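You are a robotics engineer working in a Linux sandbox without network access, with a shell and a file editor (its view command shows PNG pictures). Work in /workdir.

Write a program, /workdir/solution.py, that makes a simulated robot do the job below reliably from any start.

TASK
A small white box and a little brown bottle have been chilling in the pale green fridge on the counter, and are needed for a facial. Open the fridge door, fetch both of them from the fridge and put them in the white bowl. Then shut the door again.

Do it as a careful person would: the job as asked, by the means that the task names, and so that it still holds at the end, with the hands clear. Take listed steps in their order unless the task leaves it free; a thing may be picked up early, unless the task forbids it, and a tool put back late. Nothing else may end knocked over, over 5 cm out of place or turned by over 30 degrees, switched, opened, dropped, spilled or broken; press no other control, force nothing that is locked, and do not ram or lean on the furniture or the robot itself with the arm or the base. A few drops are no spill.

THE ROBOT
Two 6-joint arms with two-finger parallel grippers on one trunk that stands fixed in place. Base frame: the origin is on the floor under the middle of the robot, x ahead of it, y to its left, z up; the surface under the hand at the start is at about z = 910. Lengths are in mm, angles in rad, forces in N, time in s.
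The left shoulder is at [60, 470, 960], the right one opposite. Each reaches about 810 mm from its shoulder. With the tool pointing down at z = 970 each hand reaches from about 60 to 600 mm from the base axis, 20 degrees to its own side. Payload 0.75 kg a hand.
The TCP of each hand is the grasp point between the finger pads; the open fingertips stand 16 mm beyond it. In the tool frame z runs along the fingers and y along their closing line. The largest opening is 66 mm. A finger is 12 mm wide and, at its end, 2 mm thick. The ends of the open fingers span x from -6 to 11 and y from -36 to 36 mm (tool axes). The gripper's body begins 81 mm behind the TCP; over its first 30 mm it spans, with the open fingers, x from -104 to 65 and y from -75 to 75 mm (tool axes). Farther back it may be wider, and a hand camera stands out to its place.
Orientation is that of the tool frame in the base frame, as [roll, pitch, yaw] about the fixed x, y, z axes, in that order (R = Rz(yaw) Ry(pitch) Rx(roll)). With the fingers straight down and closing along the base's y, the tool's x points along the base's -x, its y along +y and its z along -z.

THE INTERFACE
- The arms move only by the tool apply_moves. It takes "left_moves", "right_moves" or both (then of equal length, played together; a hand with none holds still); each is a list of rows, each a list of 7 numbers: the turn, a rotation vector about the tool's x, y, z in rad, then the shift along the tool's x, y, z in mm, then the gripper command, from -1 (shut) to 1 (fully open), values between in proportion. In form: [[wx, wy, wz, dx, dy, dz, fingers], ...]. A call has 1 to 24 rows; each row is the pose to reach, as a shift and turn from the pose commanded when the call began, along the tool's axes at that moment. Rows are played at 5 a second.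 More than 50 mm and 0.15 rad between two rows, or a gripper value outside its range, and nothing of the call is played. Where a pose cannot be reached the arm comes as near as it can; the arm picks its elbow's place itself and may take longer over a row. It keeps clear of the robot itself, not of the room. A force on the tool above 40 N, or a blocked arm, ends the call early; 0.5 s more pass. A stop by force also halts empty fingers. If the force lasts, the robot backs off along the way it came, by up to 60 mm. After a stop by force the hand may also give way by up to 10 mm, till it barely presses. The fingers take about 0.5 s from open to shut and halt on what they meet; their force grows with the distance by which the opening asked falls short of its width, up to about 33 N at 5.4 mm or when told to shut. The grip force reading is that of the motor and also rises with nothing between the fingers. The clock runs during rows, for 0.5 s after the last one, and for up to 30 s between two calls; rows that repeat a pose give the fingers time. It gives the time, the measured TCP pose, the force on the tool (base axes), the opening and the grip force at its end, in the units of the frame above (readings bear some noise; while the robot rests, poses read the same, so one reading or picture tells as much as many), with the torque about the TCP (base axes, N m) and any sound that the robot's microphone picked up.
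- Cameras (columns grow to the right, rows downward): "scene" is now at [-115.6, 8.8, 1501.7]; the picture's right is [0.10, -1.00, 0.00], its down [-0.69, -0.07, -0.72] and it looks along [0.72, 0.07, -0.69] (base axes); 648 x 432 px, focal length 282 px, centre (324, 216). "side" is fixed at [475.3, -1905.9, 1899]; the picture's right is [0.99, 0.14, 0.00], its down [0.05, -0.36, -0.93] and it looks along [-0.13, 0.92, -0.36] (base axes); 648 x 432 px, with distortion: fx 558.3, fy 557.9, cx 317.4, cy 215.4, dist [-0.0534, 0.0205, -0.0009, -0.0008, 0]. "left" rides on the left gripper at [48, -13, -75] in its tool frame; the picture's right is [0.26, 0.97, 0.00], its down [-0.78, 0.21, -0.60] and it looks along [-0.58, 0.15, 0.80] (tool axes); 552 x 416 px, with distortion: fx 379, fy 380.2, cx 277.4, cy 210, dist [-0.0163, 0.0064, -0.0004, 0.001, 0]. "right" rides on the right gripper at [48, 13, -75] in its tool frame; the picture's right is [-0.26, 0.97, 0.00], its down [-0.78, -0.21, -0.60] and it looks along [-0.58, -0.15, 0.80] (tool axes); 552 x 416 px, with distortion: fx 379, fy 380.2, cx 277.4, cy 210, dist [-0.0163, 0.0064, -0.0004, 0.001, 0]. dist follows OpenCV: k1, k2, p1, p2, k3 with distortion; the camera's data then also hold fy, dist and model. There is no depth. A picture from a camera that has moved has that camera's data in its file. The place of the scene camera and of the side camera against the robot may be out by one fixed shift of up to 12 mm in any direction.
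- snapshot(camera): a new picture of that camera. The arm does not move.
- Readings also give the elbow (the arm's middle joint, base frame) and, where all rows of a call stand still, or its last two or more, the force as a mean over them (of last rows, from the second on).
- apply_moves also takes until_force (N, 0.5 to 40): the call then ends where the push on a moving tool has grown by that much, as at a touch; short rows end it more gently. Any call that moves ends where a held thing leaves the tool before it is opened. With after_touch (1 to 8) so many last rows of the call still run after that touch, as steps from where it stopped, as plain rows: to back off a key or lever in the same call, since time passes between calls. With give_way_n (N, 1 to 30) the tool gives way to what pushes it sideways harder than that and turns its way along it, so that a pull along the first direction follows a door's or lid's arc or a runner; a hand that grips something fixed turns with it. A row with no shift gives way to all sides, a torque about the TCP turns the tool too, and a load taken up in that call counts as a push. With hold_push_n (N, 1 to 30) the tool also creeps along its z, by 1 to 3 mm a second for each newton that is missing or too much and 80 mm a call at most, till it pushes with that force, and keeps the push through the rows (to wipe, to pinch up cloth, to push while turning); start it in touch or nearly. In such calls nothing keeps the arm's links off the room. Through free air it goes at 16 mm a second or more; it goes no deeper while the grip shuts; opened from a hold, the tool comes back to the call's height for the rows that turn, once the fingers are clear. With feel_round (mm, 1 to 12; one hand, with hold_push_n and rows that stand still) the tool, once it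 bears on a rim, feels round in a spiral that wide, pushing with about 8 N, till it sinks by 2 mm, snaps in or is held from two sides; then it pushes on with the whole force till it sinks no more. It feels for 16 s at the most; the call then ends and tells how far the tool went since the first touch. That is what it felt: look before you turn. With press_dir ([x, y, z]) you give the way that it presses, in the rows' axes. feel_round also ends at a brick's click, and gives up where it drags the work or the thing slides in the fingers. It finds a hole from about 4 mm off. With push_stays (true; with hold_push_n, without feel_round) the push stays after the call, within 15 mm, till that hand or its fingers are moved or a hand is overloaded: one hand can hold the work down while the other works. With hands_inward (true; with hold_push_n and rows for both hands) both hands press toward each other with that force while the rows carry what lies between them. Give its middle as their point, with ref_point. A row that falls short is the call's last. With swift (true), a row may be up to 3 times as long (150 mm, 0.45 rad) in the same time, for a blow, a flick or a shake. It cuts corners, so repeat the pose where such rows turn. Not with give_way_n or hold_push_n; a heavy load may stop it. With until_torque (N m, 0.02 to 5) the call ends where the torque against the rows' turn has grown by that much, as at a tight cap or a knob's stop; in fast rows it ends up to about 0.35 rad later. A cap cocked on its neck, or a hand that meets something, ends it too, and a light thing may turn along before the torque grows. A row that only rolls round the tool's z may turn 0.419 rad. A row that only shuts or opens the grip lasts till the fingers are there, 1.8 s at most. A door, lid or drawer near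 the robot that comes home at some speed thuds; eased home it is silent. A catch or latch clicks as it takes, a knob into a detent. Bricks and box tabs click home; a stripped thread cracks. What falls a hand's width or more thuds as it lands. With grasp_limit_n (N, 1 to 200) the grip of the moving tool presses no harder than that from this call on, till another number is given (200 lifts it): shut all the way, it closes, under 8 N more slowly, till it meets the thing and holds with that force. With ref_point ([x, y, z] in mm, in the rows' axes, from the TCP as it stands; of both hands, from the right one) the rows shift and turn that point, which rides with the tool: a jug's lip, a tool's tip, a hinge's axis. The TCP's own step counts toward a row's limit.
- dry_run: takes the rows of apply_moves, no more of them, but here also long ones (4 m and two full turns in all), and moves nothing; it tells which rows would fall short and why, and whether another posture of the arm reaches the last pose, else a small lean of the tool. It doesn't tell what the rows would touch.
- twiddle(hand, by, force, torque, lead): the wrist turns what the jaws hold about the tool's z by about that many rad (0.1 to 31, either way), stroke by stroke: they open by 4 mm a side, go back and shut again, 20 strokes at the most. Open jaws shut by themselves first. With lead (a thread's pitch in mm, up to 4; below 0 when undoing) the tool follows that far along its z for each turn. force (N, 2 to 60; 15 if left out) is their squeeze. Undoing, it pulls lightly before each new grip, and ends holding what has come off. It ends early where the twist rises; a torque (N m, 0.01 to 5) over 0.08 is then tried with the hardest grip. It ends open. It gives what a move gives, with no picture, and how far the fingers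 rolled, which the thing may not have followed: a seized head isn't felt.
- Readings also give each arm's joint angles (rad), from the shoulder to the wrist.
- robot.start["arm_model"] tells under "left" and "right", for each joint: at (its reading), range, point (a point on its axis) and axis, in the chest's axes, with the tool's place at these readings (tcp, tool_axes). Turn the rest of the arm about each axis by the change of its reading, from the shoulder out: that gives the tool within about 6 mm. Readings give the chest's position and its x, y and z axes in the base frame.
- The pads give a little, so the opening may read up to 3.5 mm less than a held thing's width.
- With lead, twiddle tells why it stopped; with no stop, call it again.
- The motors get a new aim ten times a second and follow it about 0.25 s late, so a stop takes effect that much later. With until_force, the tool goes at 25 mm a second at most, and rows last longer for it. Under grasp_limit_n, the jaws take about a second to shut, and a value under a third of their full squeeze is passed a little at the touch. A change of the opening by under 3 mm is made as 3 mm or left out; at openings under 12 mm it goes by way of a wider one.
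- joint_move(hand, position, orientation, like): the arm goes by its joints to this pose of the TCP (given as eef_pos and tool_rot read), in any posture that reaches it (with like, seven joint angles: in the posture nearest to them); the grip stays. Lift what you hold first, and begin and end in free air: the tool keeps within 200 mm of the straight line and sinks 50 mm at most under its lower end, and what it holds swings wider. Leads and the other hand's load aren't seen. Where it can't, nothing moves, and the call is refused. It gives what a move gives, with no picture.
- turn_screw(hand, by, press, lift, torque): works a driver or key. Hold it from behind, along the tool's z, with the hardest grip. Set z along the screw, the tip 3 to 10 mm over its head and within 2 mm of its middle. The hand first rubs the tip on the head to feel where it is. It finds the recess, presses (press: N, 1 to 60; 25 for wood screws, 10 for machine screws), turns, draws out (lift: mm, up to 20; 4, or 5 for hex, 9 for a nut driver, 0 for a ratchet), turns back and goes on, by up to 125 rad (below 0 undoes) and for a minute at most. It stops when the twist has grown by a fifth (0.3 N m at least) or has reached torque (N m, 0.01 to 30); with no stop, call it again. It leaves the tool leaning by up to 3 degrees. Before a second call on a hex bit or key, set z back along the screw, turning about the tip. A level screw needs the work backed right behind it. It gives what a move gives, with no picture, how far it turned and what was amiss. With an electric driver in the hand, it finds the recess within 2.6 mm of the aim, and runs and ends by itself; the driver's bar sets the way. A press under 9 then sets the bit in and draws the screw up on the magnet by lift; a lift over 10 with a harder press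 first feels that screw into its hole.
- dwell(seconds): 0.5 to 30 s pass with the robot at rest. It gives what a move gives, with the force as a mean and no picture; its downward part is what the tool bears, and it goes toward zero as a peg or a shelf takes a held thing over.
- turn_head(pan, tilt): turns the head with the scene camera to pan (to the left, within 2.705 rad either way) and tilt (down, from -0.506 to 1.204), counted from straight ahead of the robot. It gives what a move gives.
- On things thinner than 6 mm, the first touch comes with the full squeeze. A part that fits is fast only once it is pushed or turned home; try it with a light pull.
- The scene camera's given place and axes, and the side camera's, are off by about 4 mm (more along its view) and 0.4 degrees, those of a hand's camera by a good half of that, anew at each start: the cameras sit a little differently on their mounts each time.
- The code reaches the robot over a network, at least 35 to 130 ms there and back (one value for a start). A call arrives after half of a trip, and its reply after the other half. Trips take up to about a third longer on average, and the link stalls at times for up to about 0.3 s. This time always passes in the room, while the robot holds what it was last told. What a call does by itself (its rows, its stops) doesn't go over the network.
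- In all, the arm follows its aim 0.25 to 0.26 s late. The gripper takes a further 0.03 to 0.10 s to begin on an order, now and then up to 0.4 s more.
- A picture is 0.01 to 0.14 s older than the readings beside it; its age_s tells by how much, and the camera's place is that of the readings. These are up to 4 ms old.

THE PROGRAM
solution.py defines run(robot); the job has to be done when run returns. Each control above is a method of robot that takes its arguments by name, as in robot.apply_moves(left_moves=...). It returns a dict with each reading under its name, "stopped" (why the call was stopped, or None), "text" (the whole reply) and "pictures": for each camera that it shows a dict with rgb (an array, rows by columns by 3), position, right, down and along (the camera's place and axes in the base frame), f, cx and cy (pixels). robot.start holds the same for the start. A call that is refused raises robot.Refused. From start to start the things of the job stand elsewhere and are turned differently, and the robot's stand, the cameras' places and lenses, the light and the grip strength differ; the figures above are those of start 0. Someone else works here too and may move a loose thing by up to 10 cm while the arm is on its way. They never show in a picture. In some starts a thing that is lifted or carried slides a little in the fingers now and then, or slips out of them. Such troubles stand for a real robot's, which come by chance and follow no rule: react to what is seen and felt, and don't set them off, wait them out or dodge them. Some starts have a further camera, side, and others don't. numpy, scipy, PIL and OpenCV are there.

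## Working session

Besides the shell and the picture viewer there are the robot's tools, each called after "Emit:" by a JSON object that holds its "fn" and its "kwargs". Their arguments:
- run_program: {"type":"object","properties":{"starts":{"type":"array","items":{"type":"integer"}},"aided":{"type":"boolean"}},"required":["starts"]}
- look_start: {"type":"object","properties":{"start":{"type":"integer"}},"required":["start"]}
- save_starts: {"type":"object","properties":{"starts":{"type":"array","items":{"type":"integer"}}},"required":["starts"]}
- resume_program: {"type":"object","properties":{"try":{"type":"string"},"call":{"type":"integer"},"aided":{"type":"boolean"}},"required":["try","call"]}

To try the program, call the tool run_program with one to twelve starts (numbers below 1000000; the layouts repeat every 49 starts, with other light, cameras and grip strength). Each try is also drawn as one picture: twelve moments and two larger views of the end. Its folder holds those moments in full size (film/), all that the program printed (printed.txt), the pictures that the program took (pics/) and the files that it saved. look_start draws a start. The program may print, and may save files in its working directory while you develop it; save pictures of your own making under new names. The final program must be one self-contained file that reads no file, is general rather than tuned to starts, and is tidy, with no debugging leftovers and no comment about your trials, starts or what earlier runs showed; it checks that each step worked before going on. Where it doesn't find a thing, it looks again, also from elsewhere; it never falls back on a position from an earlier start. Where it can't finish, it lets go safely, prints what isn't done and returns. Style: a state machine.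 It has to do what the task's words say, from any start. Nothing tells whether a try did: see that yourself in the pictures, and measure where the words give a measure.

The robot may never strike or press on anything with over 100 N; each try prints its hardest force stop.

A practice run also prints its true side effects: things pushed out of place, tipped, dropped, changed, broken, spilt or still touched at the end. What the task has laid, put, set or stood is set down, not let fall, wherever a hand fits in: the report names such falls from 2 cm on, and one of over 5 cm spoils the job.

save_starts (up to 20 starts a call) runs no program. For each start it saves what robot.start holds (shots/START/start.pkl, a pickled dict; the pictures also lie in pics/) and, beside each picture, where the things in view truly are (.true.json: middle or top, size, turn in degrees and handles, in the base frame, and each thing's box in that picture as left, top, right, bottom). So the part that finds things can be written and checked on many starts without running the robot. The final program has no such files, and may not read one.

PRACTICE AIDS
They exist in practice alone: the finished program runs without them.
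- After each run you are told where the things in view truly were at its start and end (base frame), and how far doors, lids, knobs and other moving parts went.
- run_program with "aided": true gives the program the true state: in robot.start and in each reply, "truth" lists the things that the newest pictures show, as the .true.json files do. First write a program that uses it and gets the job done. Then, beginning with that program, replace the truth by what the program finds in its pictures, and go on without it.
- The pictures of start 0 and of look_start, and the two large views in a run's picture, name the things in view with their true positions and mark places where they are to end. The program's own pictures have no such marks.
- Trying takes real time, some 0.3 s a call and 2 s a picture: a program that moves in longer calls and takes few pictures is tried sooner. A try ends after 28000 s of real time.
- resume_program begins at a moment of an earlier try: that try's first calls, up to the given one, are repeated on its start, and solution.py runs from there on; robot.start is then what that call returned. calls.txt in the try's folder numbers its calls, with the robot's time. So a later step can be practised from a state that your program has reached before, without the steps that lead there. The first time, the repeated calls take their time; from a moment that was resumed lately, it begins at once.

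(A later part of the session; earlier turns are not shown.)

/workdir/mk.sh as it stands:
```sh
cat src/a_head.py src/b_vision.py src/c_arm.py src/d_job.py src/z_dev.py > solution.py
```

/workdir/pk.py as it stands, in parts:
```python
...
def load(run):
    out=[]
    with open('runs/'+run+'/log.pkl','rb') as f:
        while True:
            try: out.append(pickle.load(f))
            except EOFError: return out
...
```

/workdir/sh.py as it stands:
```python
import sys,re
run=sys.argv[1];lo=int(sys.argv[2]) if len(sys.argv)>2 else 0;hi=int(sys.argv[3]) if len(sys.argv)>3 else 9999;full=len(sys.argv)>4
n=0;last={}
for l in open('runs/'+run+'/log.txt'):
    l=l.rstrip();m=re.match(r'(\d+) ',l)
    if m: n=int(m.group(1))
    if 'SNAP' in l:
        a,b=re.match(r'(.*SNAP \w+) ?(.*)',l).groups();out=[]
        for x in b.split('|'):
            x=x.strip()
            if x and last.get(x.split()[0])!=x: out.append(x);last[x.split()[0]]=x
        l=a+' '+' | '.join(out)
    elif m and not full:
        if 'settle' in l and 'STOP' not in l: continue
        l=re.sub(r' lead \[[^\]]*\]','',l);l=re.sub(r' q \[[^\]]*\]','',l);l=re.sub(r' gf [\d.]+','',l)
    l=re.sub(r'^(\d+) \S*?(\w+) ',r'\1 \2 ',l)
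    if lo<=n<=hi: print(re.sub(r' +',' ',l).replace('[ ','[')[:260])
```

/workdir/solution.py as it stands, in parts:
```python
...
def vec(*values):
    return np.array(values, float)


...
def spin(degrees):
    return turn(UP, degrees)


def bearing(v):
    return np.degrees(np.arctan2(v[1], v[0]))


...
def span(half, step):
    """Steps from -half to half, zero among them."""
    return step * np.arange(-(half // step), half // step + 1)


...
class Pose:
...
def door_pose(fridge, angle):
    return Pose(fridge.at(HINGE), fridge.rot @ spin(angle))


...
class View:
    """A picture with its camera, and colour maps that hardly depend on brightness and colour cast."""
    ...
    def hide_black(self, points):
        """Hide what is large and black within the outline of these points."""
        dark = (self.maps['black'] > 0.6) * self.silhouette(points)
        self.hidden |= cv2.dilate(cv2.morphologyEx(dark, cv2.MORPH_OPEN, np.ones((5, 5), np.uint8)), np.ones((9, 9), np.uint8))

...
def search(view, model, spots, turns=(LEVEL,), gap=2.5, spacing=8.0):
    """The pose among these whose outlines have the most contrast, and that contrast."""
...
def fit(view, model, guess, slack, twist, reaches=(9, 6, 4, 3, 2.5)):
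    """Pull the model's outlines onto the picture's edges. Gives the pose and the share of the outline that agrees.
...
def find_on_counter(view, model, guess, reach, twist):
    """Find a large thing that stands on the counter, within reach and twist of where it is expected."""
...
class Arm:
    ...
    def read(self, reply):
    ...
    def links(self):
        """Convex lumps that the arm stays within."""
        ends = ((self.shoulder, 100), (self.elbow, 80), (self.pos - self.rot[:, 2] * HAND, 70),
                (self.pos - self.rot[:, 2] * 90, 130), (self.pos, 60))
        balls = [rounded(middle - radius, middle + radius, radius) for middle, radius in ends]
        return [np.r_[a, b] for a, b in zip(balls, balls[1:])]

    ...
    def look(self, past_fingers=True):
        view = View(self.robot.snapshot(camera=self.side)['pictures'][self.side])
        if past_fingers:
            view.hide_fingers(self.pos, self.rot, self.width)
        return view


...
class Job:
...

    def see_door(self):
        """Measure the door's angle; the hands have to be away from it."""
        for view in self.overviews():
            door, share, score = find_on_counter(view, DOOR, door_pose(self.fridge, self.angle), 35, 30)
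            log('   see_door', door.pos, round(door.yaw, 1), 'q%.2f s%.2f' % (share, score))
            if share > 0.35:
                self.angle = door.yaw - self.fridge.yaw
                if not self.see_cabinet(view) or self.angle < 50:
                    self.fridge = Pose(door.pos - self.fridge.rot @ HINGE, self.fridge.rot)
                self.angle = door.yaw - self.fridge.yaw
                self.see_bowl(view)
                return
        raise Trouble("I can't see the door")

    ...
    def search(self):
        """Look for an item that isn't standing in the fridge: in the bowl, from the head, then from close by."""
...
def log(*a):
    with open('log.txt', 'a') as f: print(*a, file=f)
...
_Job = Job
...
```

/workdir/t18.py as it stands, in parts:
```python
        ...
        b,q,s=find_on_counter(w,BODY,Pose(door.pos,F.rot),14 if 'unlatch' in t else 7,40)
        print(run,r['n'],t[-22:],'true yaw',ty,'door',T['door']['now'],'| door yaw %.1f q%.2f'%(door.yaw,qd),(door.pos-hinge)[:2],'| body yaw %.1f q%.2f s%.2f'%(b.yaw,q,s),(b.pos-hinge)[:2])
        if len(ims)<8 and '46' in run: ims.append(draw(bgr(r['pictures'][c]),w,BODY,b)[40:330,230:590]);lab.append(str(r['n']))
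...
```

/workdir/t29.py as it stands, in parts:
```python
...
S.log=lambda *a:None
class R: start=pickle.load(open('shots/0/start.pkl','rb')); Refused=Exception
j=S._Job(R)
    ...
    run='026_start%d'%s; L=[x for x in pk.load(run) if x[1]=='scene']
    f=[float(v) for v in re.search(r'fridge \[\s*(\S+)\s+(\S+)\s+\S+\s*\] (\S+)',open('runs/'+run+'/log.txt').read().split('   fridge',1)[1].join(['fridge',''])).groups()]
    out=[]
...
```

```bash
cd /workdir && for s in 118 106 115 108; do echo == $s; grep -h "RESULT\|handle far\|handle near\|anchor" runs/028_start$s/log.txt | sed 's/ \+/ /g' | awk '/RESULT/{print} /-65/{exit}' ; grep -h "RESULT -65" runs/028_start$s/log.txt | tail -n +2; done; python3 sh.py 028_start106 | awk '/RESULT -8 tug 34/{f=1} f' | cut -c1-170 | head -90
```

```text
== 118
RESULT -8 tug 24 -0.0 -0.0 stop w 0.0 0.0 click False door moved [-2. 0. 0.] [-2. 0. 0.] -0.0
RESULT -8 tug 34 7.4 6.8 w 11.8 11.8 click True door moved [-17. 4. 0.] [-2. 4. 0.] -0.0
RESULT -8 tug 24 6.3 9.3 w 11.8 11.8 click True door moved [-21. 1. 0.] [0. 0. 0.] 0.0
RESULT -8 tug 34 8.2 7.4 w 11.8 11.8 click True door moved [-19. 5. 0.] [-1. 4. 0.] -0.0
RESULT -8 tug 24 6.9 10.0 w 11.8 11.8 click True door moved [-24. 2. 0.] [0. 0. 0.] -0.0
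RESULT -8 tug 34 0.0 0.0 stop w 0.0 0.0 click False door moved [-4. 3. 0.] [-4. 3. 0.] 0.0
RESULT -65 steady 0 3.1 4.9 w 11.8 11.8 click True door moved [-13. 2. 0.] [-1. 1. 0.] -0.0
RESULT -65 tug 24 4.0 4.5  w 11.8 11.5 click True door moved [-13.   4.   0.] [-3.  2.  0.] 0.0
RESULT -65 tug 40 9.2 5.1  w 12.0 11.5 click True door moved [-12.   2.   0.] [0. 0. 0.] 0.0
== 106
RESULT -8 tug 24 0.0 0.0 stop w 0.0 0.0 click False door moved [-1. 0. 0.] [-1. 0. 0.] 0.0
RESULT -8 tug 34 0.0 0.0 stop w 0.0 0.0 click False door moved [0. 1. 0.] [0. 1. 0.] 0.0
RESULT -65 steady 0 1.4 5.9 stop w 8.8 8.7 click True door moved [-15. 1. 0.] [-1. 1. 0.] -0.0
RESULT -65 tug 24 1.7 5.8 stop w 8.8 8.7 click True door moved [-14.   0.   0.] [0. 0. 0.] -0.0
RESULT -65 tug 40 1.8 5.6 stop w 8.9 8.7 click True door moved [-14.   0.   0.] [-1.  0.  0.] -0.0
== 115
RESULT -8 tug 24 0.0 0.0 stop w 0.0 0.0 click False door moved [-1. 1. 0.] [-1. 1. 0.] 0.0
RESULT -8 tug 34 -0.0 -0.0 stop w 0.0 0.0 click False door moved [0. 0. 0.] [0. 0. 0.] -0.0
RESULT -65 steady 0 0.1 3.9 w 12.0 11.8 click True door moved [-9. 0. 0.] [0. 0. 0.] 0.0
RESULT -65 tug 24 0.0 0.0  w 11.3 0.0 click False door moved [0. 0. 0.] [0. 0. 0.] 0.0
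RESULT -65 tug 40 9.5 6.0  w 11.8 11.8 click True door moved [-14.   0.   0.] [0. 0. 0.] 0.0
== 108
RESULT -8 tug 24 1.8 6.9 stop w 11.8 11.8 click True door moved [-18. 2. 0.] [-2. 1. 0.] -0.0
RESULT -8 tug 34 2.3 6.0 stop w 11.8 11.8 click True door moved [-17. 4. 0.] [-3. 3. 0.] -0.0
RESULT -65 steady 0 4.2 6.4 w 8.6 8.4 click True door moved [-15. 1. 0.] [0. 0. 0.] -0.0
RESULT -65 tug 24 6.2 6.4  w 8.6 8.4 click True door moved [-16.   3.   0.] [-2.  2.  0.] 0.0
RESULT -65 tug 40 10.6 7.3  w 8.9 8.4 click True door moved [-19.   6.   0.] [-2.  4.  0.] 0.0
RESULT -8 tug 34 0.0 0.0 stop w 0.0 0.0 click False door moved [0. 1. 0.] [0. 1. 0.] 0.0
48 relax l t50 at [505.9 195.1 1047.4] err [0. 0. 8.5] F [0.6 0. 1. ] w 0.0
49 grip l t51 at [505.9 195.1 1047.4] err [0. 0. 8.5] F [0.1 1.7 0.4] w 36.0
50 leave_handle l t54 at [421. 205.5 1132.7] err [0.5 -1.7 -2.1] F [2.4 1.8 -8.2] w 36.0
51 joint_move l t56 at [263.6 449.7 1197.1] err [-156.9 242.5 62.3] F [0.7 -1.9 -8.5] w 36.0
52 travel l t57 at [262.5 449.8 1197.9] err [2.5 -0.2 -2.1] F [1.8 -3. -4.4] w 66.0
 far look 230 leeway 54
53 sight_handle l t60 at [434.1 390.4 1072.6] err [-3.1 -0.1 -2.4] F [-10.9 -4.6 -5.2] w 66.0
54 look SNAP left 
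 handle far [2.2 -8.2 23.1] q0.58
55 sight_handle l t63 at [476.8 243.8 1079.4] err [-2.4 2.3 -3.7] F [-12.4 3.5 -1.4] w 66.0
57 look SNAP left 
 handle near [12.5 -3.6 17.3] q0.66 shift [11.6 -2.3 0. ]
58 sight_handle l t65 at [504.7 212.6 1071. ] err [-0.1 0.3 -1.8] F [-13.4 4.5 -1.1] w 66.0
59 look SNAP left 
 handle near [13.1 -3. 19.8] q0.58 shift [12.4 -1.8 0. ]
60 take_handle l t67 at [519.6 182. 1061. ] err [-0.2 -0.1 -2.7] F [-14.5 6.2 -1.1] w 32.0
62 take_handle l t69 at [529.6 160.5 1057.7] err [-0.2 0.4 0.4] F [-13.8 5.6 -0.4] w 32.0
63 grip l t70 at [533.2 161.8 1058.2] err [3.4 1.7 0.9] F [-3.1 3. 1.7] w 8.7
 anchor [3.3 1.7 0. ] shift [15.8 -0.1 0. ] angle 0.0
64 overview SNAP scene 
65 draw_steadily l t71 at [533. 161.9 1058.2] err [1.5 -1. 0.9] F [5.6 -4.5 2.5] w 8.7
 advance 0.2 R 7.1 T 0.7 draw 2.0 swivel 0.0
66 draw_steadily l t72 at [532.9 162. 1058.3] err [3.2 -2.1 1. ] F [15.1 -10.2 3.6] w 8.7
 advance 0.3 R 18.2 T 0.3 draw 4.1 swivel 0.0
67 draw_steadily l t72 at [532.8 162.1 1058.3] err [3.1 -2.9 1. ] F [15.5 -10. 4.8] w 8.7
 advance 0.4 R 18.4 T -0.1 draw 4.7 swivel 0.1
68 draw_steadily l t73 at [532.8 162.1 1058.4] err [3.3 -4. 1.1] F [17.4 -12.9 3.8] w 8.7
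 advance 0.4 R 21.6 T 1.3 draw 5.4 swivel 0.2
69 draw_steadily l t74 at [532.8 162.2 1058.5] err [3.2 -4.7 1.2] F [15.8 -13.3 3.7] w 8.7
 advance 0.4 R 20.5 T 2.5 draw 5.8 swivel 0.2
70 draw_steadily l t75 at [532.7 162.2 1058.6] err [3.4 -5.9 1.3] F [19.4 -15.9 3.8] w 8.7
 advance 0.5 R 24.9 T 2.7 draw 6.7 swivel 0.3
71 draw_steadily l t76 at [532.6 162.3 1058.6] err [3.2 -6.6 1.3] F [23.2 -16.9 3. ] w 8.7
 advance 0.6 R 28.7 T 1.5 draw 7.0 swivel 0.4
72 draw_steadily l t76 at [532.6 162.3 1058.6] err [2.7 -7.2 1.3] F [19.6 -17.5 1.5] w 8.7
 advance 0.6 R 26.0 T 4.0 draw 7.0 swivel 0.5
73 draw_steadily l t77 at [532.6 162.5 1058.6] err [2.8 -8.1 1.3] F [30.5 -18.9 4.7] w 8.7
 advance 0.6 R 35.9 T -0.8 draw 7.6 swivel 0.6
74 draw_steadily l t78 at [532.6 162.5 1058.6] err [1.7 -8.3 1.3] F [23.6 -18.7 2.3] w 8.7
 advance 0.6 R 30.0 T 2.8 draw 6.8 swivel 0.6
75 draw_steadily l t79 at [532.6 162.6 1058.7] err [1.7 -9.1 1.4] F [24. -18.8 2.3] w 8.7
 advance 0.6 R 30.4 T 2.7 draw 7.3 swivel 0.7
76 draw_steadily l t80 at [532.6 162.6 1058.7] err [1.8 -10.1 1.4] F [26.2 -20.4 1.6] w 8.7
 advance 0.6 R 33.1 T 2.8 draw 7.9 swivel 0.8
77 draw_steadily l t80 at [532.5 162.6 1058.7] err [1.5 -10.9 1.4] F [28.4 -22.3 3.3] w 8.7
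 advance 0.7 R 36.0 T 3.2 draw 8.2 swivel 0.9
78 draw_steadily l t81 at [532.3 162.9 1058.6] err [0.7 -11.2 1.3] F [23.9 -23. 1.9] w 8.7
 advance 0.9 R 32.6 T 6.2 draw 8.0 swivel 1.0
79 draw_steadily l t82 at [532.2 162.9 1058.6] err [0.5 -12. 1.3] F [24.7 -23. 1.7] w 8.7
 advance 1.0 R 33.2 T 5.8 draw 8.3 swivel 1.0
80 draw_steadily l t83 at [532.1 163.4 1058.6] err [0.2 -12.3 1.3] F [27.3 -24.9 3.4] w 8.7
 advance 1.1 R 36.5 T 6.0 draw 8.5 swivel 1.1
81 draw_steadily l t84 at [532.3 163.6 1058.5] err [-0.3 -12.6 1.2] F [32.2 -21.9 4.7] w 8.7
 advance 0.9 R 38.9 T 0.8 draw 8.2 swivel 1.2
82 draw_steadily l t84 at [532.3 163.6 1058.5] err [-1.3 -12.9 1.2] F [25.1 -21.3 1.7] w 8.7
 advance 0.9 R 32.7 T 4.1 draw 7.5 swivel 1.3
83 draw_steadily l t85 at [532.3 163.6 1058.5] err [-1.4 -13.8 1.2] F [27.6 -23.8 2.9] w 8.7
 advance 0.9 R 36.1 T 4.9 draw 7.9 swivel 1.4
84 draw_steadily l t86 at [532.2 163.7 1058.6] err [-2.2 -14.2 1.3] F [21.2 -21.6 1.4] w 8.7
 advance 1.0 R 29.6 T 6.5 draw 7.6 swivel 1.5
85 draw_steadily l t87 at [532.5 164.1 1058.5] err [12. -1.4 1.2] F [-3.2 -3.8 -2.7] w 8.8 STOP stopped in row 3 (left hand): the force on the tool passed its limit at 40
86 draw_steadily l t88 at [526.6 163. 1058.3] err [17. 3. 1.] F [-12.9 1.3 -1.4] w 8.8 STOP stopped in row 4 (left hand): the force on the tool passed its limit at 40 N (
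87 overview SNAP scene door [557, 53, 1070] 1.4 | fridge [718, 50, 1065] -91.0
88 open_door l t90 at [509.4 159.5 1057.2] err [9.7 3.8 -0.1] F [15.5 -3.4 -1.2] w 8.8
89 overview SNAP scene door [547, 53, 1070] 5.9
90 swing l t92 at [509.1 158.8 1057.5] err [1.1 1.2 0.2] F [-17.1 4.4 -7.7] w 8.7
91 press_home l t93 at [514.9 160.2 1058. ] err [0.7 1.3 0.7] F [-17. 4.5 -7.4] w 8.7
92 press_home l t94 at [520.6 161.1 1058.1] err [1.3 1.3 0.8] F [-16.7 4.7 -7.1] w 8.7
93 press_home l t94 at [526. 161.9 1058.1] err [1.7 1.3 0.8] F [-15.3 3.2 -7.2] w 8.7
94 press_home l t95 at [532.7 163.1 1058.2] err [3.6 2.4 0.9] F [-12.8 1.3 -7.8] w 8.7 heard: click
95 relax l t96 at [533. 163. 1058.1] err [0.3 -0.1 0.8] F [-20. 4.9 -7.7] w 8.7
96 overview SNAP scene door [561, 53, 1070] -0.0
RESULT -65 steady 0 1.4 5.9 stop w 8.8 8.7 click True door moved [-15. 1. 0.] [-1. 1. 0.] -0.0
97 overview SNAP scene 
98 open_door l t98 at [525.8 162.7 1058.7] err [15.9 -5. 1.4] F [-13.8 3.1 -1.8] w 8.8 STOP stopped in row 1 (left hand): the force on the tool passed its limit at 40 N (
99 overview SNAP scene door [557, 53, 1070] 1.7
100 open_door l t99 at [509.6 159.5 1057.4] err [9.9 3.8 0.1] F [15.7 -3.7 -2.2] w 8.7
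101 overview SNAP scene door [547, 53, 1070] 5.8
102 swing l t101 at [508.4 158.4 1057.6] err [0.4 0.8 0.3] F [-15.8 4. -6.9] w 8.7
103 press_home l t102 at [514.6 159.9 1057.8] err [0.4 1. 0.5] F [-15.5 2.7 -6.6] w 8.7
104 press_home l t103 at [519.3 160.7 1057.7] err [0. 0.9 0.4] F [-16.5 3.4 -8.2] w 8.7
105 press_home l t104 at [525.3 161.7 1057.9] err [1. 1.1 0.6] F [-15.8 2.2 -7.4] w 8.7
106 press_home l t104 at [532.7 162.8 1058.1] err [3.5 2. 0.8] F [-10.9 0.5 -6.7] w 8.7 heard: click
107 relax l t106 at [533. 162.7 1058. ] err [0.3 -0.1 0.7] F [-19.6 3.5 -7.7] w 8.7
108 overview SNAP scene door [561, 53, 1070] -0.0
RESULT -65 tug 24 1.7 5.8 stop w 8.8 8.7 click True door moved [-14. 0. 0.] [0. 0. 0.] -0.0
109 overview SNAP scene 
110 open_door l t107 at [524.5 162.3 1058.6] err [30.1 -9.4 1.3] F [-13.5 4.4 -3. ] w 8.9 STOP stopped in row 1 (left hand): the force on the tool passed its limit at 40 
111 overview SNAP scene door [556, 53, 1070] 1.8
```

```bash
cd /workdir && sh mk.sh && cat > t31.py <<'E'
import pickle,numpy as np,re,glob,sys
import solution as S, pk
S.log=lambda *a:None
class R: start=pickle.load(open('shots/0/start.pkl','rb')); Refused=Exception
j=S._Job(R)
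for run in sorted(glob.glob('runs/0[12][9047]_start*')):
    run=run[5:]
    if run[:3] not in('019','020','024','027'): continue
    txt=open('runs/'+run+'/log.txt').read()
    f=[float(v) for v in re.search(r'   fridge \[\s*(\S+)\s+(\S+)\s+\S+\s*\] (\S+)',txt).groups()]
    L=pk.load(run); d0=L[0][2]['TR']['door']['pivot']
    out=[]
    for tag,cam,d in L:
        if 'see_door' not in tag: continue
        v=S.View(d['pictures']['scene'])
        for side in ('left','right'):
            a=getattr(j,side); a.pos,a.rot=d['arms'][side][:2]; q=np.array(d['arms'][side][3]); 
            a.elbow=a.shoulder+S.Rotation.from_euler('ZY',(-a.sign*q[0],q[1]+S.CRANK)).apply(S.UP*S.UPPER_ARM)
            for l in a.links(): v.hide_black(l)
        T=d['TR']['door']; c=np.array(T['centre'])-T['pivot']; true=S.bearing(c)-S.bearing(np.array([13,133.]))
        if np.linalg.norm(np.array(T['pivot'])-d0)>8: continue
        fr=S.Pose(S.vec(f[0],f[1],910),S.spin(f[2]))
        guess=S.door_pose(fr,true+5)
        a,qa,_=S.find_on_counter(v,S.DOOR,guess,35,30)
        b,sb=S.search(v,S.DOOR,guess.pos[None],[S.spin(x)@guess.rot for x in S.span(30,1)],spacing=4)
        b,qb=S.fit(v,S.DOOR,b,(1.5,1.5,0.7),(0.2,0.2,3),(5,4,3,2.5))
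        out.append('%.0f: free %.1f q%.2f hinged %.1f q%.2f'%(true,a.yaw-true,qa,b.yaw-true,qb))
    if out: print(run,'yaw %.1f'%f[2],' | '.join(out[:3]))
E
python3 t31.py
```

```text
019_start10 yaw 0.2 -1: free -1.7 q0.77 hinged 0.4 q0.61
019_start2 yaw 0.1 1: free 0.9 q0.71 hinged 0.0 q0.72
019_start26 yaw -0.1 29: free -1.3 q0.88 hinged -1.2 q0.91 | 28: free -1.2 q0.89 hinged -1.1 q0.91 | -0: free 0.6 q0.72 hinged 0.6 q0.72
019_start29 yaw -0.4 -1: free -0.5 q0.77 hinged 0.8 q0.77
019_start46 yaw 0.2 2: free 0.1 q0.45 hinged -0.9 q0.45
019_start48 yaw -0.2 0: free -0.5 q0.71 hinged -1.0 q0.71 | 0: free -0.6 q0.72 hinged -1.2 q0.72 | 0: free -0.6 q0.71 hinged -1.2 q0.70
019_start5 yaw -0.1 0: free 0.5 q0.71 hinged 0.1 q0.71
019_start6 yaw 0.4 1: free 1.8 q0.71 hinged -0.5 q0.64
019_start7 yaw -0.1 0: free -0.1 q0.72 hinged -0.4 q0.72 | 2: free -0.1 q0.72 hinged -0.8 q0.73
020_start10 yaw 0.3 -1: free -1.2 q0.78 hinged 0.9 q0.62
020_start2 yaw 0.1 1: free 0.9 q0.71 hinged -0.0 q0.72
020_start4 yaw -0.2 1: free 0.2 q0.73 hinged 1.3 q0.73
020_start44 yaw -0.1 1: free 0.1 q0.71 hinged -0.4 q0.71
020_start46 yaw 0.4 1: free 0.4 q0.56 hinged -0.3 q0.56
020_start48 yaw -0.2 28: free 0.7 q0.89 hinged 0.8 q0.88 | 29: free 0.7 q0.85 hinged 0.8 q0.86 | 0: free 0.7 q0.73 hinged -0.9 q0.72
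020_start5 yaw -0.1 -1: free 0.2 q0.71 hinged 1.3 q0.70
020_start57 yaw -0.1 28: free -0.5 q0.73 hinged -0.4 q0.73 | 26: free -0.4 q0.74 hinged -0.0 q0.73 | -1: free 0.1 q0.72 hinged 1.8 q0.72
020_start7 yaw -0.0 1: free -0.3 q0.72 hinged -0.3 q0.72
020_start85 yaw -0.1 28: free 0.0 q0.88 hinged 0.1 q0.88 | 27: free -0.1 q0.88 hinged -0.2 q0.88 | 0: free -0.0 q0.72 hinged -0.9 q0.72
020_start89 yaw -0.3 28: free -0.4 q0.87 hinged -0.3 q0.87 | 28: free -0.3 q0.86 hinged -0.1 q0.86 | 0: free -0.3 q0.72 hinged -1.3 q0.72
024_start0 yaw -0.1 0: free -0.4 q0.71 hinged -0.0 q0.71
024_start11 yaw -0.0 -1: free -0.0 q0.71 hinged 0.9 q0.71
024_start2 yaw 0.1 1: free 0.9 q0.71 hinged -0.2 q0.71
024_start22 yaw 0.3 1: free 0.4 q0.72 hinged -0.0 q0.72
024_start3 yaw 0.4 0: free 0.2 q0.71 hinged 0.5 q0.71
027_start102 yaw -0.2 28: free 0.2 q0.78 hinged 0.2 q0.78 | 26: free 0.4 q0.75 hinged 0.3 q0.75 | 0: free -1.7 q0.72 hinged -0.5 q0.72
027_start106 yaw -0.3 0: free -0.7 q0.72 hinged -1.4 q0.72 | 1: free -1.0 q0.72 hinged -1.8 q0.72 | 1: free -0.5 q0.72 hinged -1.4 q0.72
027_start108 yaw -0.1 19: free -5.3 q0.45 hinged -0.1 q0.63
027_start110 yaw 0.0 30: free -1.2 q0.70 hinged -0.4 q0.71 | 0: free 0.3 q0.72 hinged 0.1 q0.73
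027_start115 yaw 0.3 0: free 3.8 q0.62 hinged -3.2 q0.59 | 19: free 2.6 q0.80 hinged 1.8 q0.83 | 27: free 2.2 q0.79 hinged 2.3 q0.76
027_start117 yaw 0.0 28: free 0.0 q0.79 hinged 0.0 q0.79 | 27: free -0.5 q0.74 hinged -0.3 q0.74 | 0: free -0.1 q0.70 hinged -0.1 q0.70
027_start118 yaw -0.1 1: free -0.3 q0.70 hinged -0.5 q0.70 | 1: free 0.4 q0.70 hinged -0.6 q0.70 | 2: free 0.5 q0.70 hinged -0.7 q0.70
027_start124 yaw 0.2 28: free -0.6 q0.85 hinged -0.2 q0.85 | 27: free -0.7 q0.85 hinged -0.2 q0.85 | 0: free -0.0 q0.72 hinged 0.4 q0.72
027_start127 yaw -0.1 29: free -0.1 q0.60 hinged -0.1 q0.60
027_start138 yaw -0.6 29: free -1.2 q0.84 hinged -0.9 q0.84 | 95: free 0.3 q0.69 hinged 0.2 q0.72 | 95: free 0.3 q0.70 hinged 0.2 q0.73
027_start142 yaw 0.5 28: free -0.1 q0.60 hinged 1.1 q0.69 | 1: free 0.8 q0.72 hinged -0.2 q0.72
027_start146 yaw 0.0 28: free 0.3 q0.79 hinged 0.4 q0.79 | 28: free 0.5 q0.77 hinged 0.5 q0.77 | -0: free -0.3 q0.72 hinged 0.3 q0.72
```

```bash
cd /workdir && for s in 124 146 138; do echo == $s; python3 sh.py 027_start$s 0 34 | grep -v "^ advance\|travel\|joint_move\|withdraw\|sight_\|handle" | cut -c1-170; grep "lack" runs/027_start$s/log.txt | tr '\n' ' '; grep -o "bowl \[[0-9, ]*\] [-0-9.]*" runs/027_start$s/log.txt | uniq | tr '\n' ' '; done
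```

```text
== 124
== survey
4 overview SNAP scene door [563, 51, 1070] 0.0 | bowl [487, 214, 938] 103.0
 fridge [717.7 58.7 910. ] 0.2 q0.96 s0.66
 see_bowl [487.7 224.1 910. ] q0.91 s0.63
7 overview SNAP scene fridge [720, 50, 1065] -90.0
 see_bowl [486.9 222.1 910. ] q0.86 s0.43
8 look SNAP left 
 spot_bowl [1. -2.8 -1.1] [-5.9 2. -0. ] q0.88
== clear_way
 lack 38.3
12 clear_way l t16 at [398.3 184.1 1064.7] err [-0.3 2.2 -2.4] F [-12.9 13.6 -9.8] w 66.0
13 look SNAP left 
 spot_bowl [-6.4 -1.6 -0.2] [-2.7 0.6 -0. ] q0.87
14 clear_way l t18 at [471.9 261.8 1028.7] err [-0.1 0.2 2.9] F [0.2 -0.7 5.3] w 0.0
15 clear_way l t20 at [472.3 261.2 968.7] err [0.3 -0.4 2.9] F [3.8 -1.6 6.7] w 0.0
17 clear_way l t23 at [459.8 311.7 953. ] err [-1.4 -2.2 -12.8] F [17.2 -9.3 2.9] w 0.0
18 clear_way l t25 at [465.3 300.6 1073. ] err [1.1 1.4 -12.8] F [-8.9 4.2 -9.5] w 0.0
20 overview SNAP scene bowl [467, 262, 938] 100.0
 see_bowl [468.8 271.9 910. ] q1.00 s0.70
 lack -14.1
== open_door
 far look 230 leeway 47
23 look SNAP left 
26 look SNAP left 
28 look SNAP left 
31 grip l t39 at [515.4 165.6 1071.5] err [-0.6 0.2 -1.8] F [-11.3 5.5 1.4] w 12.5
 anchor [-0.6 0.2 0. ] shift [-3.1 -2.7 0. ] angle 0.0
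32 overview SNAP scene door [563, 51, 1070] -0.0
 see_cabinet [720.6 58.2 910. ] -0.0 q0.70 s0.36
33 draw_steadily l t40 at [515.5 165.7 1071.5] err [1.8 -1. -1.8] F [2.7 -6.5 5.1] w 12.5
34 draw_steadily l t40 at [515.2 165.9 1071.6] err [3.4 -2.1 -1.7] F [11. -10.9 4.3] w 12.5
   lack 38.3    lack -14.1    lack -11.6 bowl [487, 214, 938] 103.0 bowl [467, 262, 938] 100.0 == 146
== survey
4 overview SNAP scene door [563, 51, 1070] 0.0 | bowl [463, 212, 938] -107.0
 fridge [704. 56. 910.] 0.0 q0.85 s0.65
 see_bowl [447.7 217.1 910. ] q0.98 s0.68
7 overview SNAP scene fridge [720, 50, 1065] -90.0
 see_bowl [446.7 216.9 910. ] q0.97 s0.46
8 look SNAP left 
 spot_bowl [21.1 7.5 0.1] [-2.6 3. -0. ] q0.99
== clear_way
 lack 34.9
12 clear_way l t17 at [359.9 168.8 1065. ] err [-2.3 -0.4 -2.1] F [-10.5 12.1 -8.2] w 66.1
13 look SNAP left 
 spot_bowl [6.5 -0. -0.2] [-1.9 2.2 0. ] q0.96
14 clear_way l t19 at [440.4 254.8 1029.2] err [-0.9 -2.3 3.4] F [0.5 -0.7 6.5] w 0.0
15 clear_way l t21 at [441.2 255.8 967.9] err [-0.1 -1.3 2.1] F [1.9 -0.7 6.2] w 0.0
16 clear_way l t23 at [426.1 302.1 956.8] err [-0.9 -2.8 -9. ] F [15.5 -9.6 1.7] w 0.0
17 clear_way l t25 at [433. 290.6 1073.1] err [1.7 0.1 -12.7] F [-2.6 2.2 -7. ] w 0.0
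19 overview SNAP scene bowl [438, 251, 938] -115.0
 see_bowl [423.2 255.6 910. ] q1.00 s0.70
 lack -9.1
== open_door
 far look 230 leeway 46
22 look SNAP left 
25 look SNAP left 
27 look SNAP left 
31 grip l t40 at [517.7 176.1 1074.1] err [-0. -2.2 0.8] F [-10.2 7.9 -0.7] w 11.9
 anchor [-0. -2.2 0. ] shift [12.7 10. 0. ] angle 0.0
32 overview SNAP scene door [563, 51, 1070] -0.0
 see_cabinet [690.2 56.2 910. ] 0.1 q0.71 s0.36
33 draw_steadily l t41 at [517.4 176.2 1074.2] err [1.4 -1. 0.9] F [7.6 -3.7 3.5] w 11.9
34 draw_steadily l t42 at [517.3 176.3 1074.2] err [2.9 -1.9 0.9] F [12.9 -8.6 4.6] w 11.9
   lack 34.9    lack -9.1    lack -6.8 bowl [463, 212, 938] -107.0 bowl [438, 251, 938] -115.0 == 138
== survey
4 overview SNAP scene door [563, 51, 1070] 0.0 | bowl [482, 227, 938] 106.0
 fridge [719. 46.3 910. ] -0.6 q0.96 s0.67
 see_bowl [484.8 228.1 910. ] q0.98 s0.67
7 overview SNAP scene fridge [720, 50, 1065] -90.0
 see_bowl [483.9 226.2 910. ] q0.97 s0.50
8 look SNAP left 
 spot_bowl [-6.2 -7.4 -1.1] [1.2 0.2 0. ] q0.94
== clear_way
 lack 23.9
12 clear_way l t16 at [394.2 187.3 1064.8] err [-1.4 1.2 -2.3] F [-14.1 14.9 -10. ] w 66.0
13 look SNAP left 
 spot_bowl [-2.6 -4.9 -1.6] [-1.5 -0.4 0. ] q0.89
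14 clear_way l t18 at [470.8 261.5 1026.9] err [-2.1 -0.9 2.5] F [-0.2 -2. 6.1] w 0.0
15 clear_way l t19 at [471.2 261.4 967.5] err [-1.7 -1. 3.1] F [2.7 -2.3 8. ] w 0.0
17 clear_way l t22 at [465.3 299. 949.6] err [0.3 -1.6 -14.8] F [17.9 -10.7 2.9] w 0.0
18 clear_way l t24 at [469.1 288.2 1072.1] err [1.1 2.3 -12.3] F [-11.4 5.2 -10.7] w 0.0
20 overview SNAP scene bowl [477, 251, 938] 107.0
 see_bowl [480.5 251.9 910. ] q1.00 s0.70
 lack -1.8
== open_door
 far look 230 leeway 48
23 look SNAP left 
26 look SNAP left 
28 look SNAP left 
31 grip l t37 at [513.8 156.1 1070.5] err [1.6 -0.4 -2.8] F [-11.7 5.7 1.3] w 11.4
 anchor [1.6 -0.4 0. ] shift [-7.5 -2.5 0. ] angle 0.0
32 overview SNAP scene door [563, 51, 1070] -0.0
 see_cabinet [725.8 46.6 910. ] -1.2 q0.65 s0.36
33 draw_steadily l t38 at [513.8 156.1 1070.5] err [1.6 -1.1 -2.8] F [2.9 -6.2 3.8] w 11.4
34 draw_steadily l t39 at [513.3 156.2 1070.6] err [3.1 -2.4 -2.7] F [12.8 -13.1 4.3] w 11.4
   lack 23.9    lack -1.8    lack 1.1    lack 1.2    lack 1.1    lack 1.1 bowl [482, 227, 938] 106.0 bowl [477, 251, 938] 107.0 bowl [478, 251, 938] 107.0 
```

```bash
cd /workdir && for d in runs/027_start* runs/020_start{10,44} runs/019_start{10,29}; do echo ${d:5} $(grep "plan " $d/log.txt | sed 's/ \+/ /g;s/plan//' | tr '\n' ';') stops $(grep "lift.*STOP\|pick.*STOP" $d/log.txt | wc -l); done; grep -E "^(7[4-9]|8[0-4]|11[01]) " runs/027_start142/log.txt | sed 's/ \+/ /g' | cut -c1-210
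```

```text
027_start102 bottle merit 6.4 -15 30.0 room 7 stretch 490; bottle merit 7.7 0 30.0 room 16 stretch 468; box merit 15.7 -5 22.5 room 16 stretch 547; stops 1
027_start106 stops 0
027_start108 bottle merit 4.9 -20 30.0 room 5 stretch 590; box merit -1.7 -40 17.5 room 5 stretch 595; stops 0
027_start110 bottle merit 7.4 -15 32.5 room 8 stretch 557; box merit 10.1 -20 15.0 room 17 stretch 574; stops 0
027_start115 bottle merit 5.5 -15 30.0 room 6 stretch 558; box merit 11.7 -20 17.5 room 15 stretch 575; stops 0
027_start117 bottle merit 7.1 -15 30.0 room 7 stretch 463; box merit 15.6 -5 20.0 room 16 stretch 512; stops 0
027_start118 stops 0
027_start124 bottle merit 7.2 -15 30.0 room 8 stretch 522; box merit 15.4 -10 22.5 room 16 stretch 567; stops 0
027_start127 bottle merit 7.2 -15 30.0 room 8 stretch 570; box merit 8.6 -25 20.0 room 10 stretch 583; stops 0
027_start138 bottle merit 7.9 -15 30.0 room 8 stretch 526; box merit 15.4 -10 22.5 room 16 stretch 569; stops 0
027_start142 bottle merit 3.1 -20 30.0 room 5 stretch 594; box merit -3.9 -45 17.5 room 1 stretch 599; stops 12
027_start146 bottle merit 6.9 -15 32.5 room 7 stretch 519; box merit 15.6 -5 20.0 room 17 stretch 571; stops 0
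020_start10 bottle merit 1.9 -20 25.0 room 6 stretch 591; box merit -6.3 -50 20.0 room -3 stretch 607; stops 1
020_start44 bottle merit 3.4 -20 27.5 room 5 stretch 590; box merit -3.6 -45 20.0 room -1 stretch 601; stops 5
019_start10 bottle merit 1.6 -20 25.0 room 5 stretch 592; box merit -6.4 -50 20.0 room -3 stretch 607; stops 1
019_start29 bottle merit 4.7 -20 27.5 room 6 stretch 589; box merit -3.8 -40 15.0 room 4 stretch 595; stops 0
74 pick l t86 at [ 554.4 -56. 1020.1] err [-0.1 -1.6 -1.7] lead [ 1.3 -1. 11.5] F [-20. 29.4 -4.6] w 45.5 gf 0.0 q [0.95, 0.94, 0.0, 0.52, -0.69, 0.88, -2.32] 
75 pick.grip l t89 at [ 556.3 -56.1 1020. ] err [ 1.8 -1.7 -1.8] lead [ 1.3 -1. 11.5] F [ 6.4 -10.2 6.1] w 11.2 gf 12.5 q [0.95, 0.94, 0.0, 0.52, -0.7, 0.87, -2.31] 
76 lift.carry l t90 at [ 553. -52.5 1048.8] err [ 1. 1.1 -3. ] lead [ 1.3 -1. 11.5] F [-14.4 22.4 -4.5] w 11.0 gf 15.2 q [0.95, 0.96, 0.0, 0.37, -0.64, 0.98, -2.41] 
77 lift.carry l t91 at [ 538.6 -50.2 1032.2] err [ 4.5 -3.1 -31.6] lead [ 1.3 -1. 11.5] F [-15.3 23.2 -8.4] w 11.0 gf 15.4 q [0.97, 0.88, 0.0, 0.56, -0.68, 0.94, -2.34] STOP stopped in row 2 (left hand): the fo
78 lift.carry l t93 at [ 538.4 -50.1 1042.6] err [ 4.3 -3. -21.2] lead [ 1.3 -1. 11.5] F [-7. 11.8 -2. ] w 11.0 gf 15.5 q [0.97, 0.86, 0.0, 0.57, -0.68, 0.93, -2.34] STOP stopped in row 3 (left hand): the force
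79 lift.carry l t94 at [ 538. -49.9 1045.2] err [ 3.9 -2.8 -18.6] lead [ 1.3 -1. 11.5] F [-3.8 8.5 -9.6] w 11.0 gf 16.0 q [0.97, 0.86, 0.0, 0.56, -0.68, 0.93, -2.34] 
80 lift.carry l t95 at [ 477.9 -30.9 1077.4] err [ 4.9 -5.7 -14.4] lead [ 1.3 -1. 11.5] F [ 15.1 -27.2 3.9] w 11.0 gf 15.7 q [1.05, 0.58, 0.0, 0.97, -0.81, 0.89, -2.16] 
81 place.carry l t96 at [ 477.1 -28.6 1048.9] err [ 4.1 -3.4 -11.2] lead [ 1.3 -1. 11.5] F [ 12.6 -23.7 2.1] w 11.0 gf 15.7 q [1.05, 0.58, 0.0, 1.07, -0.87, 0.83, -2.06] 
82 place.carry l t98 at [ 333. 155.9 1064.1] err [ 3.3 -4.6 4. ] lead [ 1.3 -1. 11.5] F [ 7.7 -12.4 0.8] w 11.0 gf 14.8 q [1.16, -0.21, 0.0, 2.12, -1.14, 0.75, -1.65] 
83 place.overviews.overview SNAP scene door [366, -234, 1070] 96.1 | bowl [376, 141, 938] -4.0 | fridge [670, -100, 1065] -90.0 | bottle [325, 159, 1046] 90.0 1| box [550, -120, 1010] 90.0 |
84 place.look SNAP left door [366, -234, 1070] 96.1 | bowl [376, 141, 938] -4.0 | fridge [670, -100, 1065] -90.0 | bottle [324, 160, 1044] 90.0 2| box [550, -120, 1010] 90.0 |
110 pick l t127 at [ 556.2 -124.7 1040.3] err [ 0. -1. -1.1] lead [ 1.3 -1.2 1.5] F [-16.7 25.7 -4.1] w 65.6 gf 0.0 q [0.91, 1.04, 0.0, 0.39, -0.27, 0.47, -2.86] 
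111 pick.grip l t130 at [ 557. -125.4 1038.6] err [ 0.8 -1.7 -2.8] lead [ 1.3 -1.2 1.5] F [-12.7 19.7 0.8] w 42.7 gf 5.6 q [0.9, 1.04, 0.0, 0.39, -0.26, 0.46, -2.87] 
```

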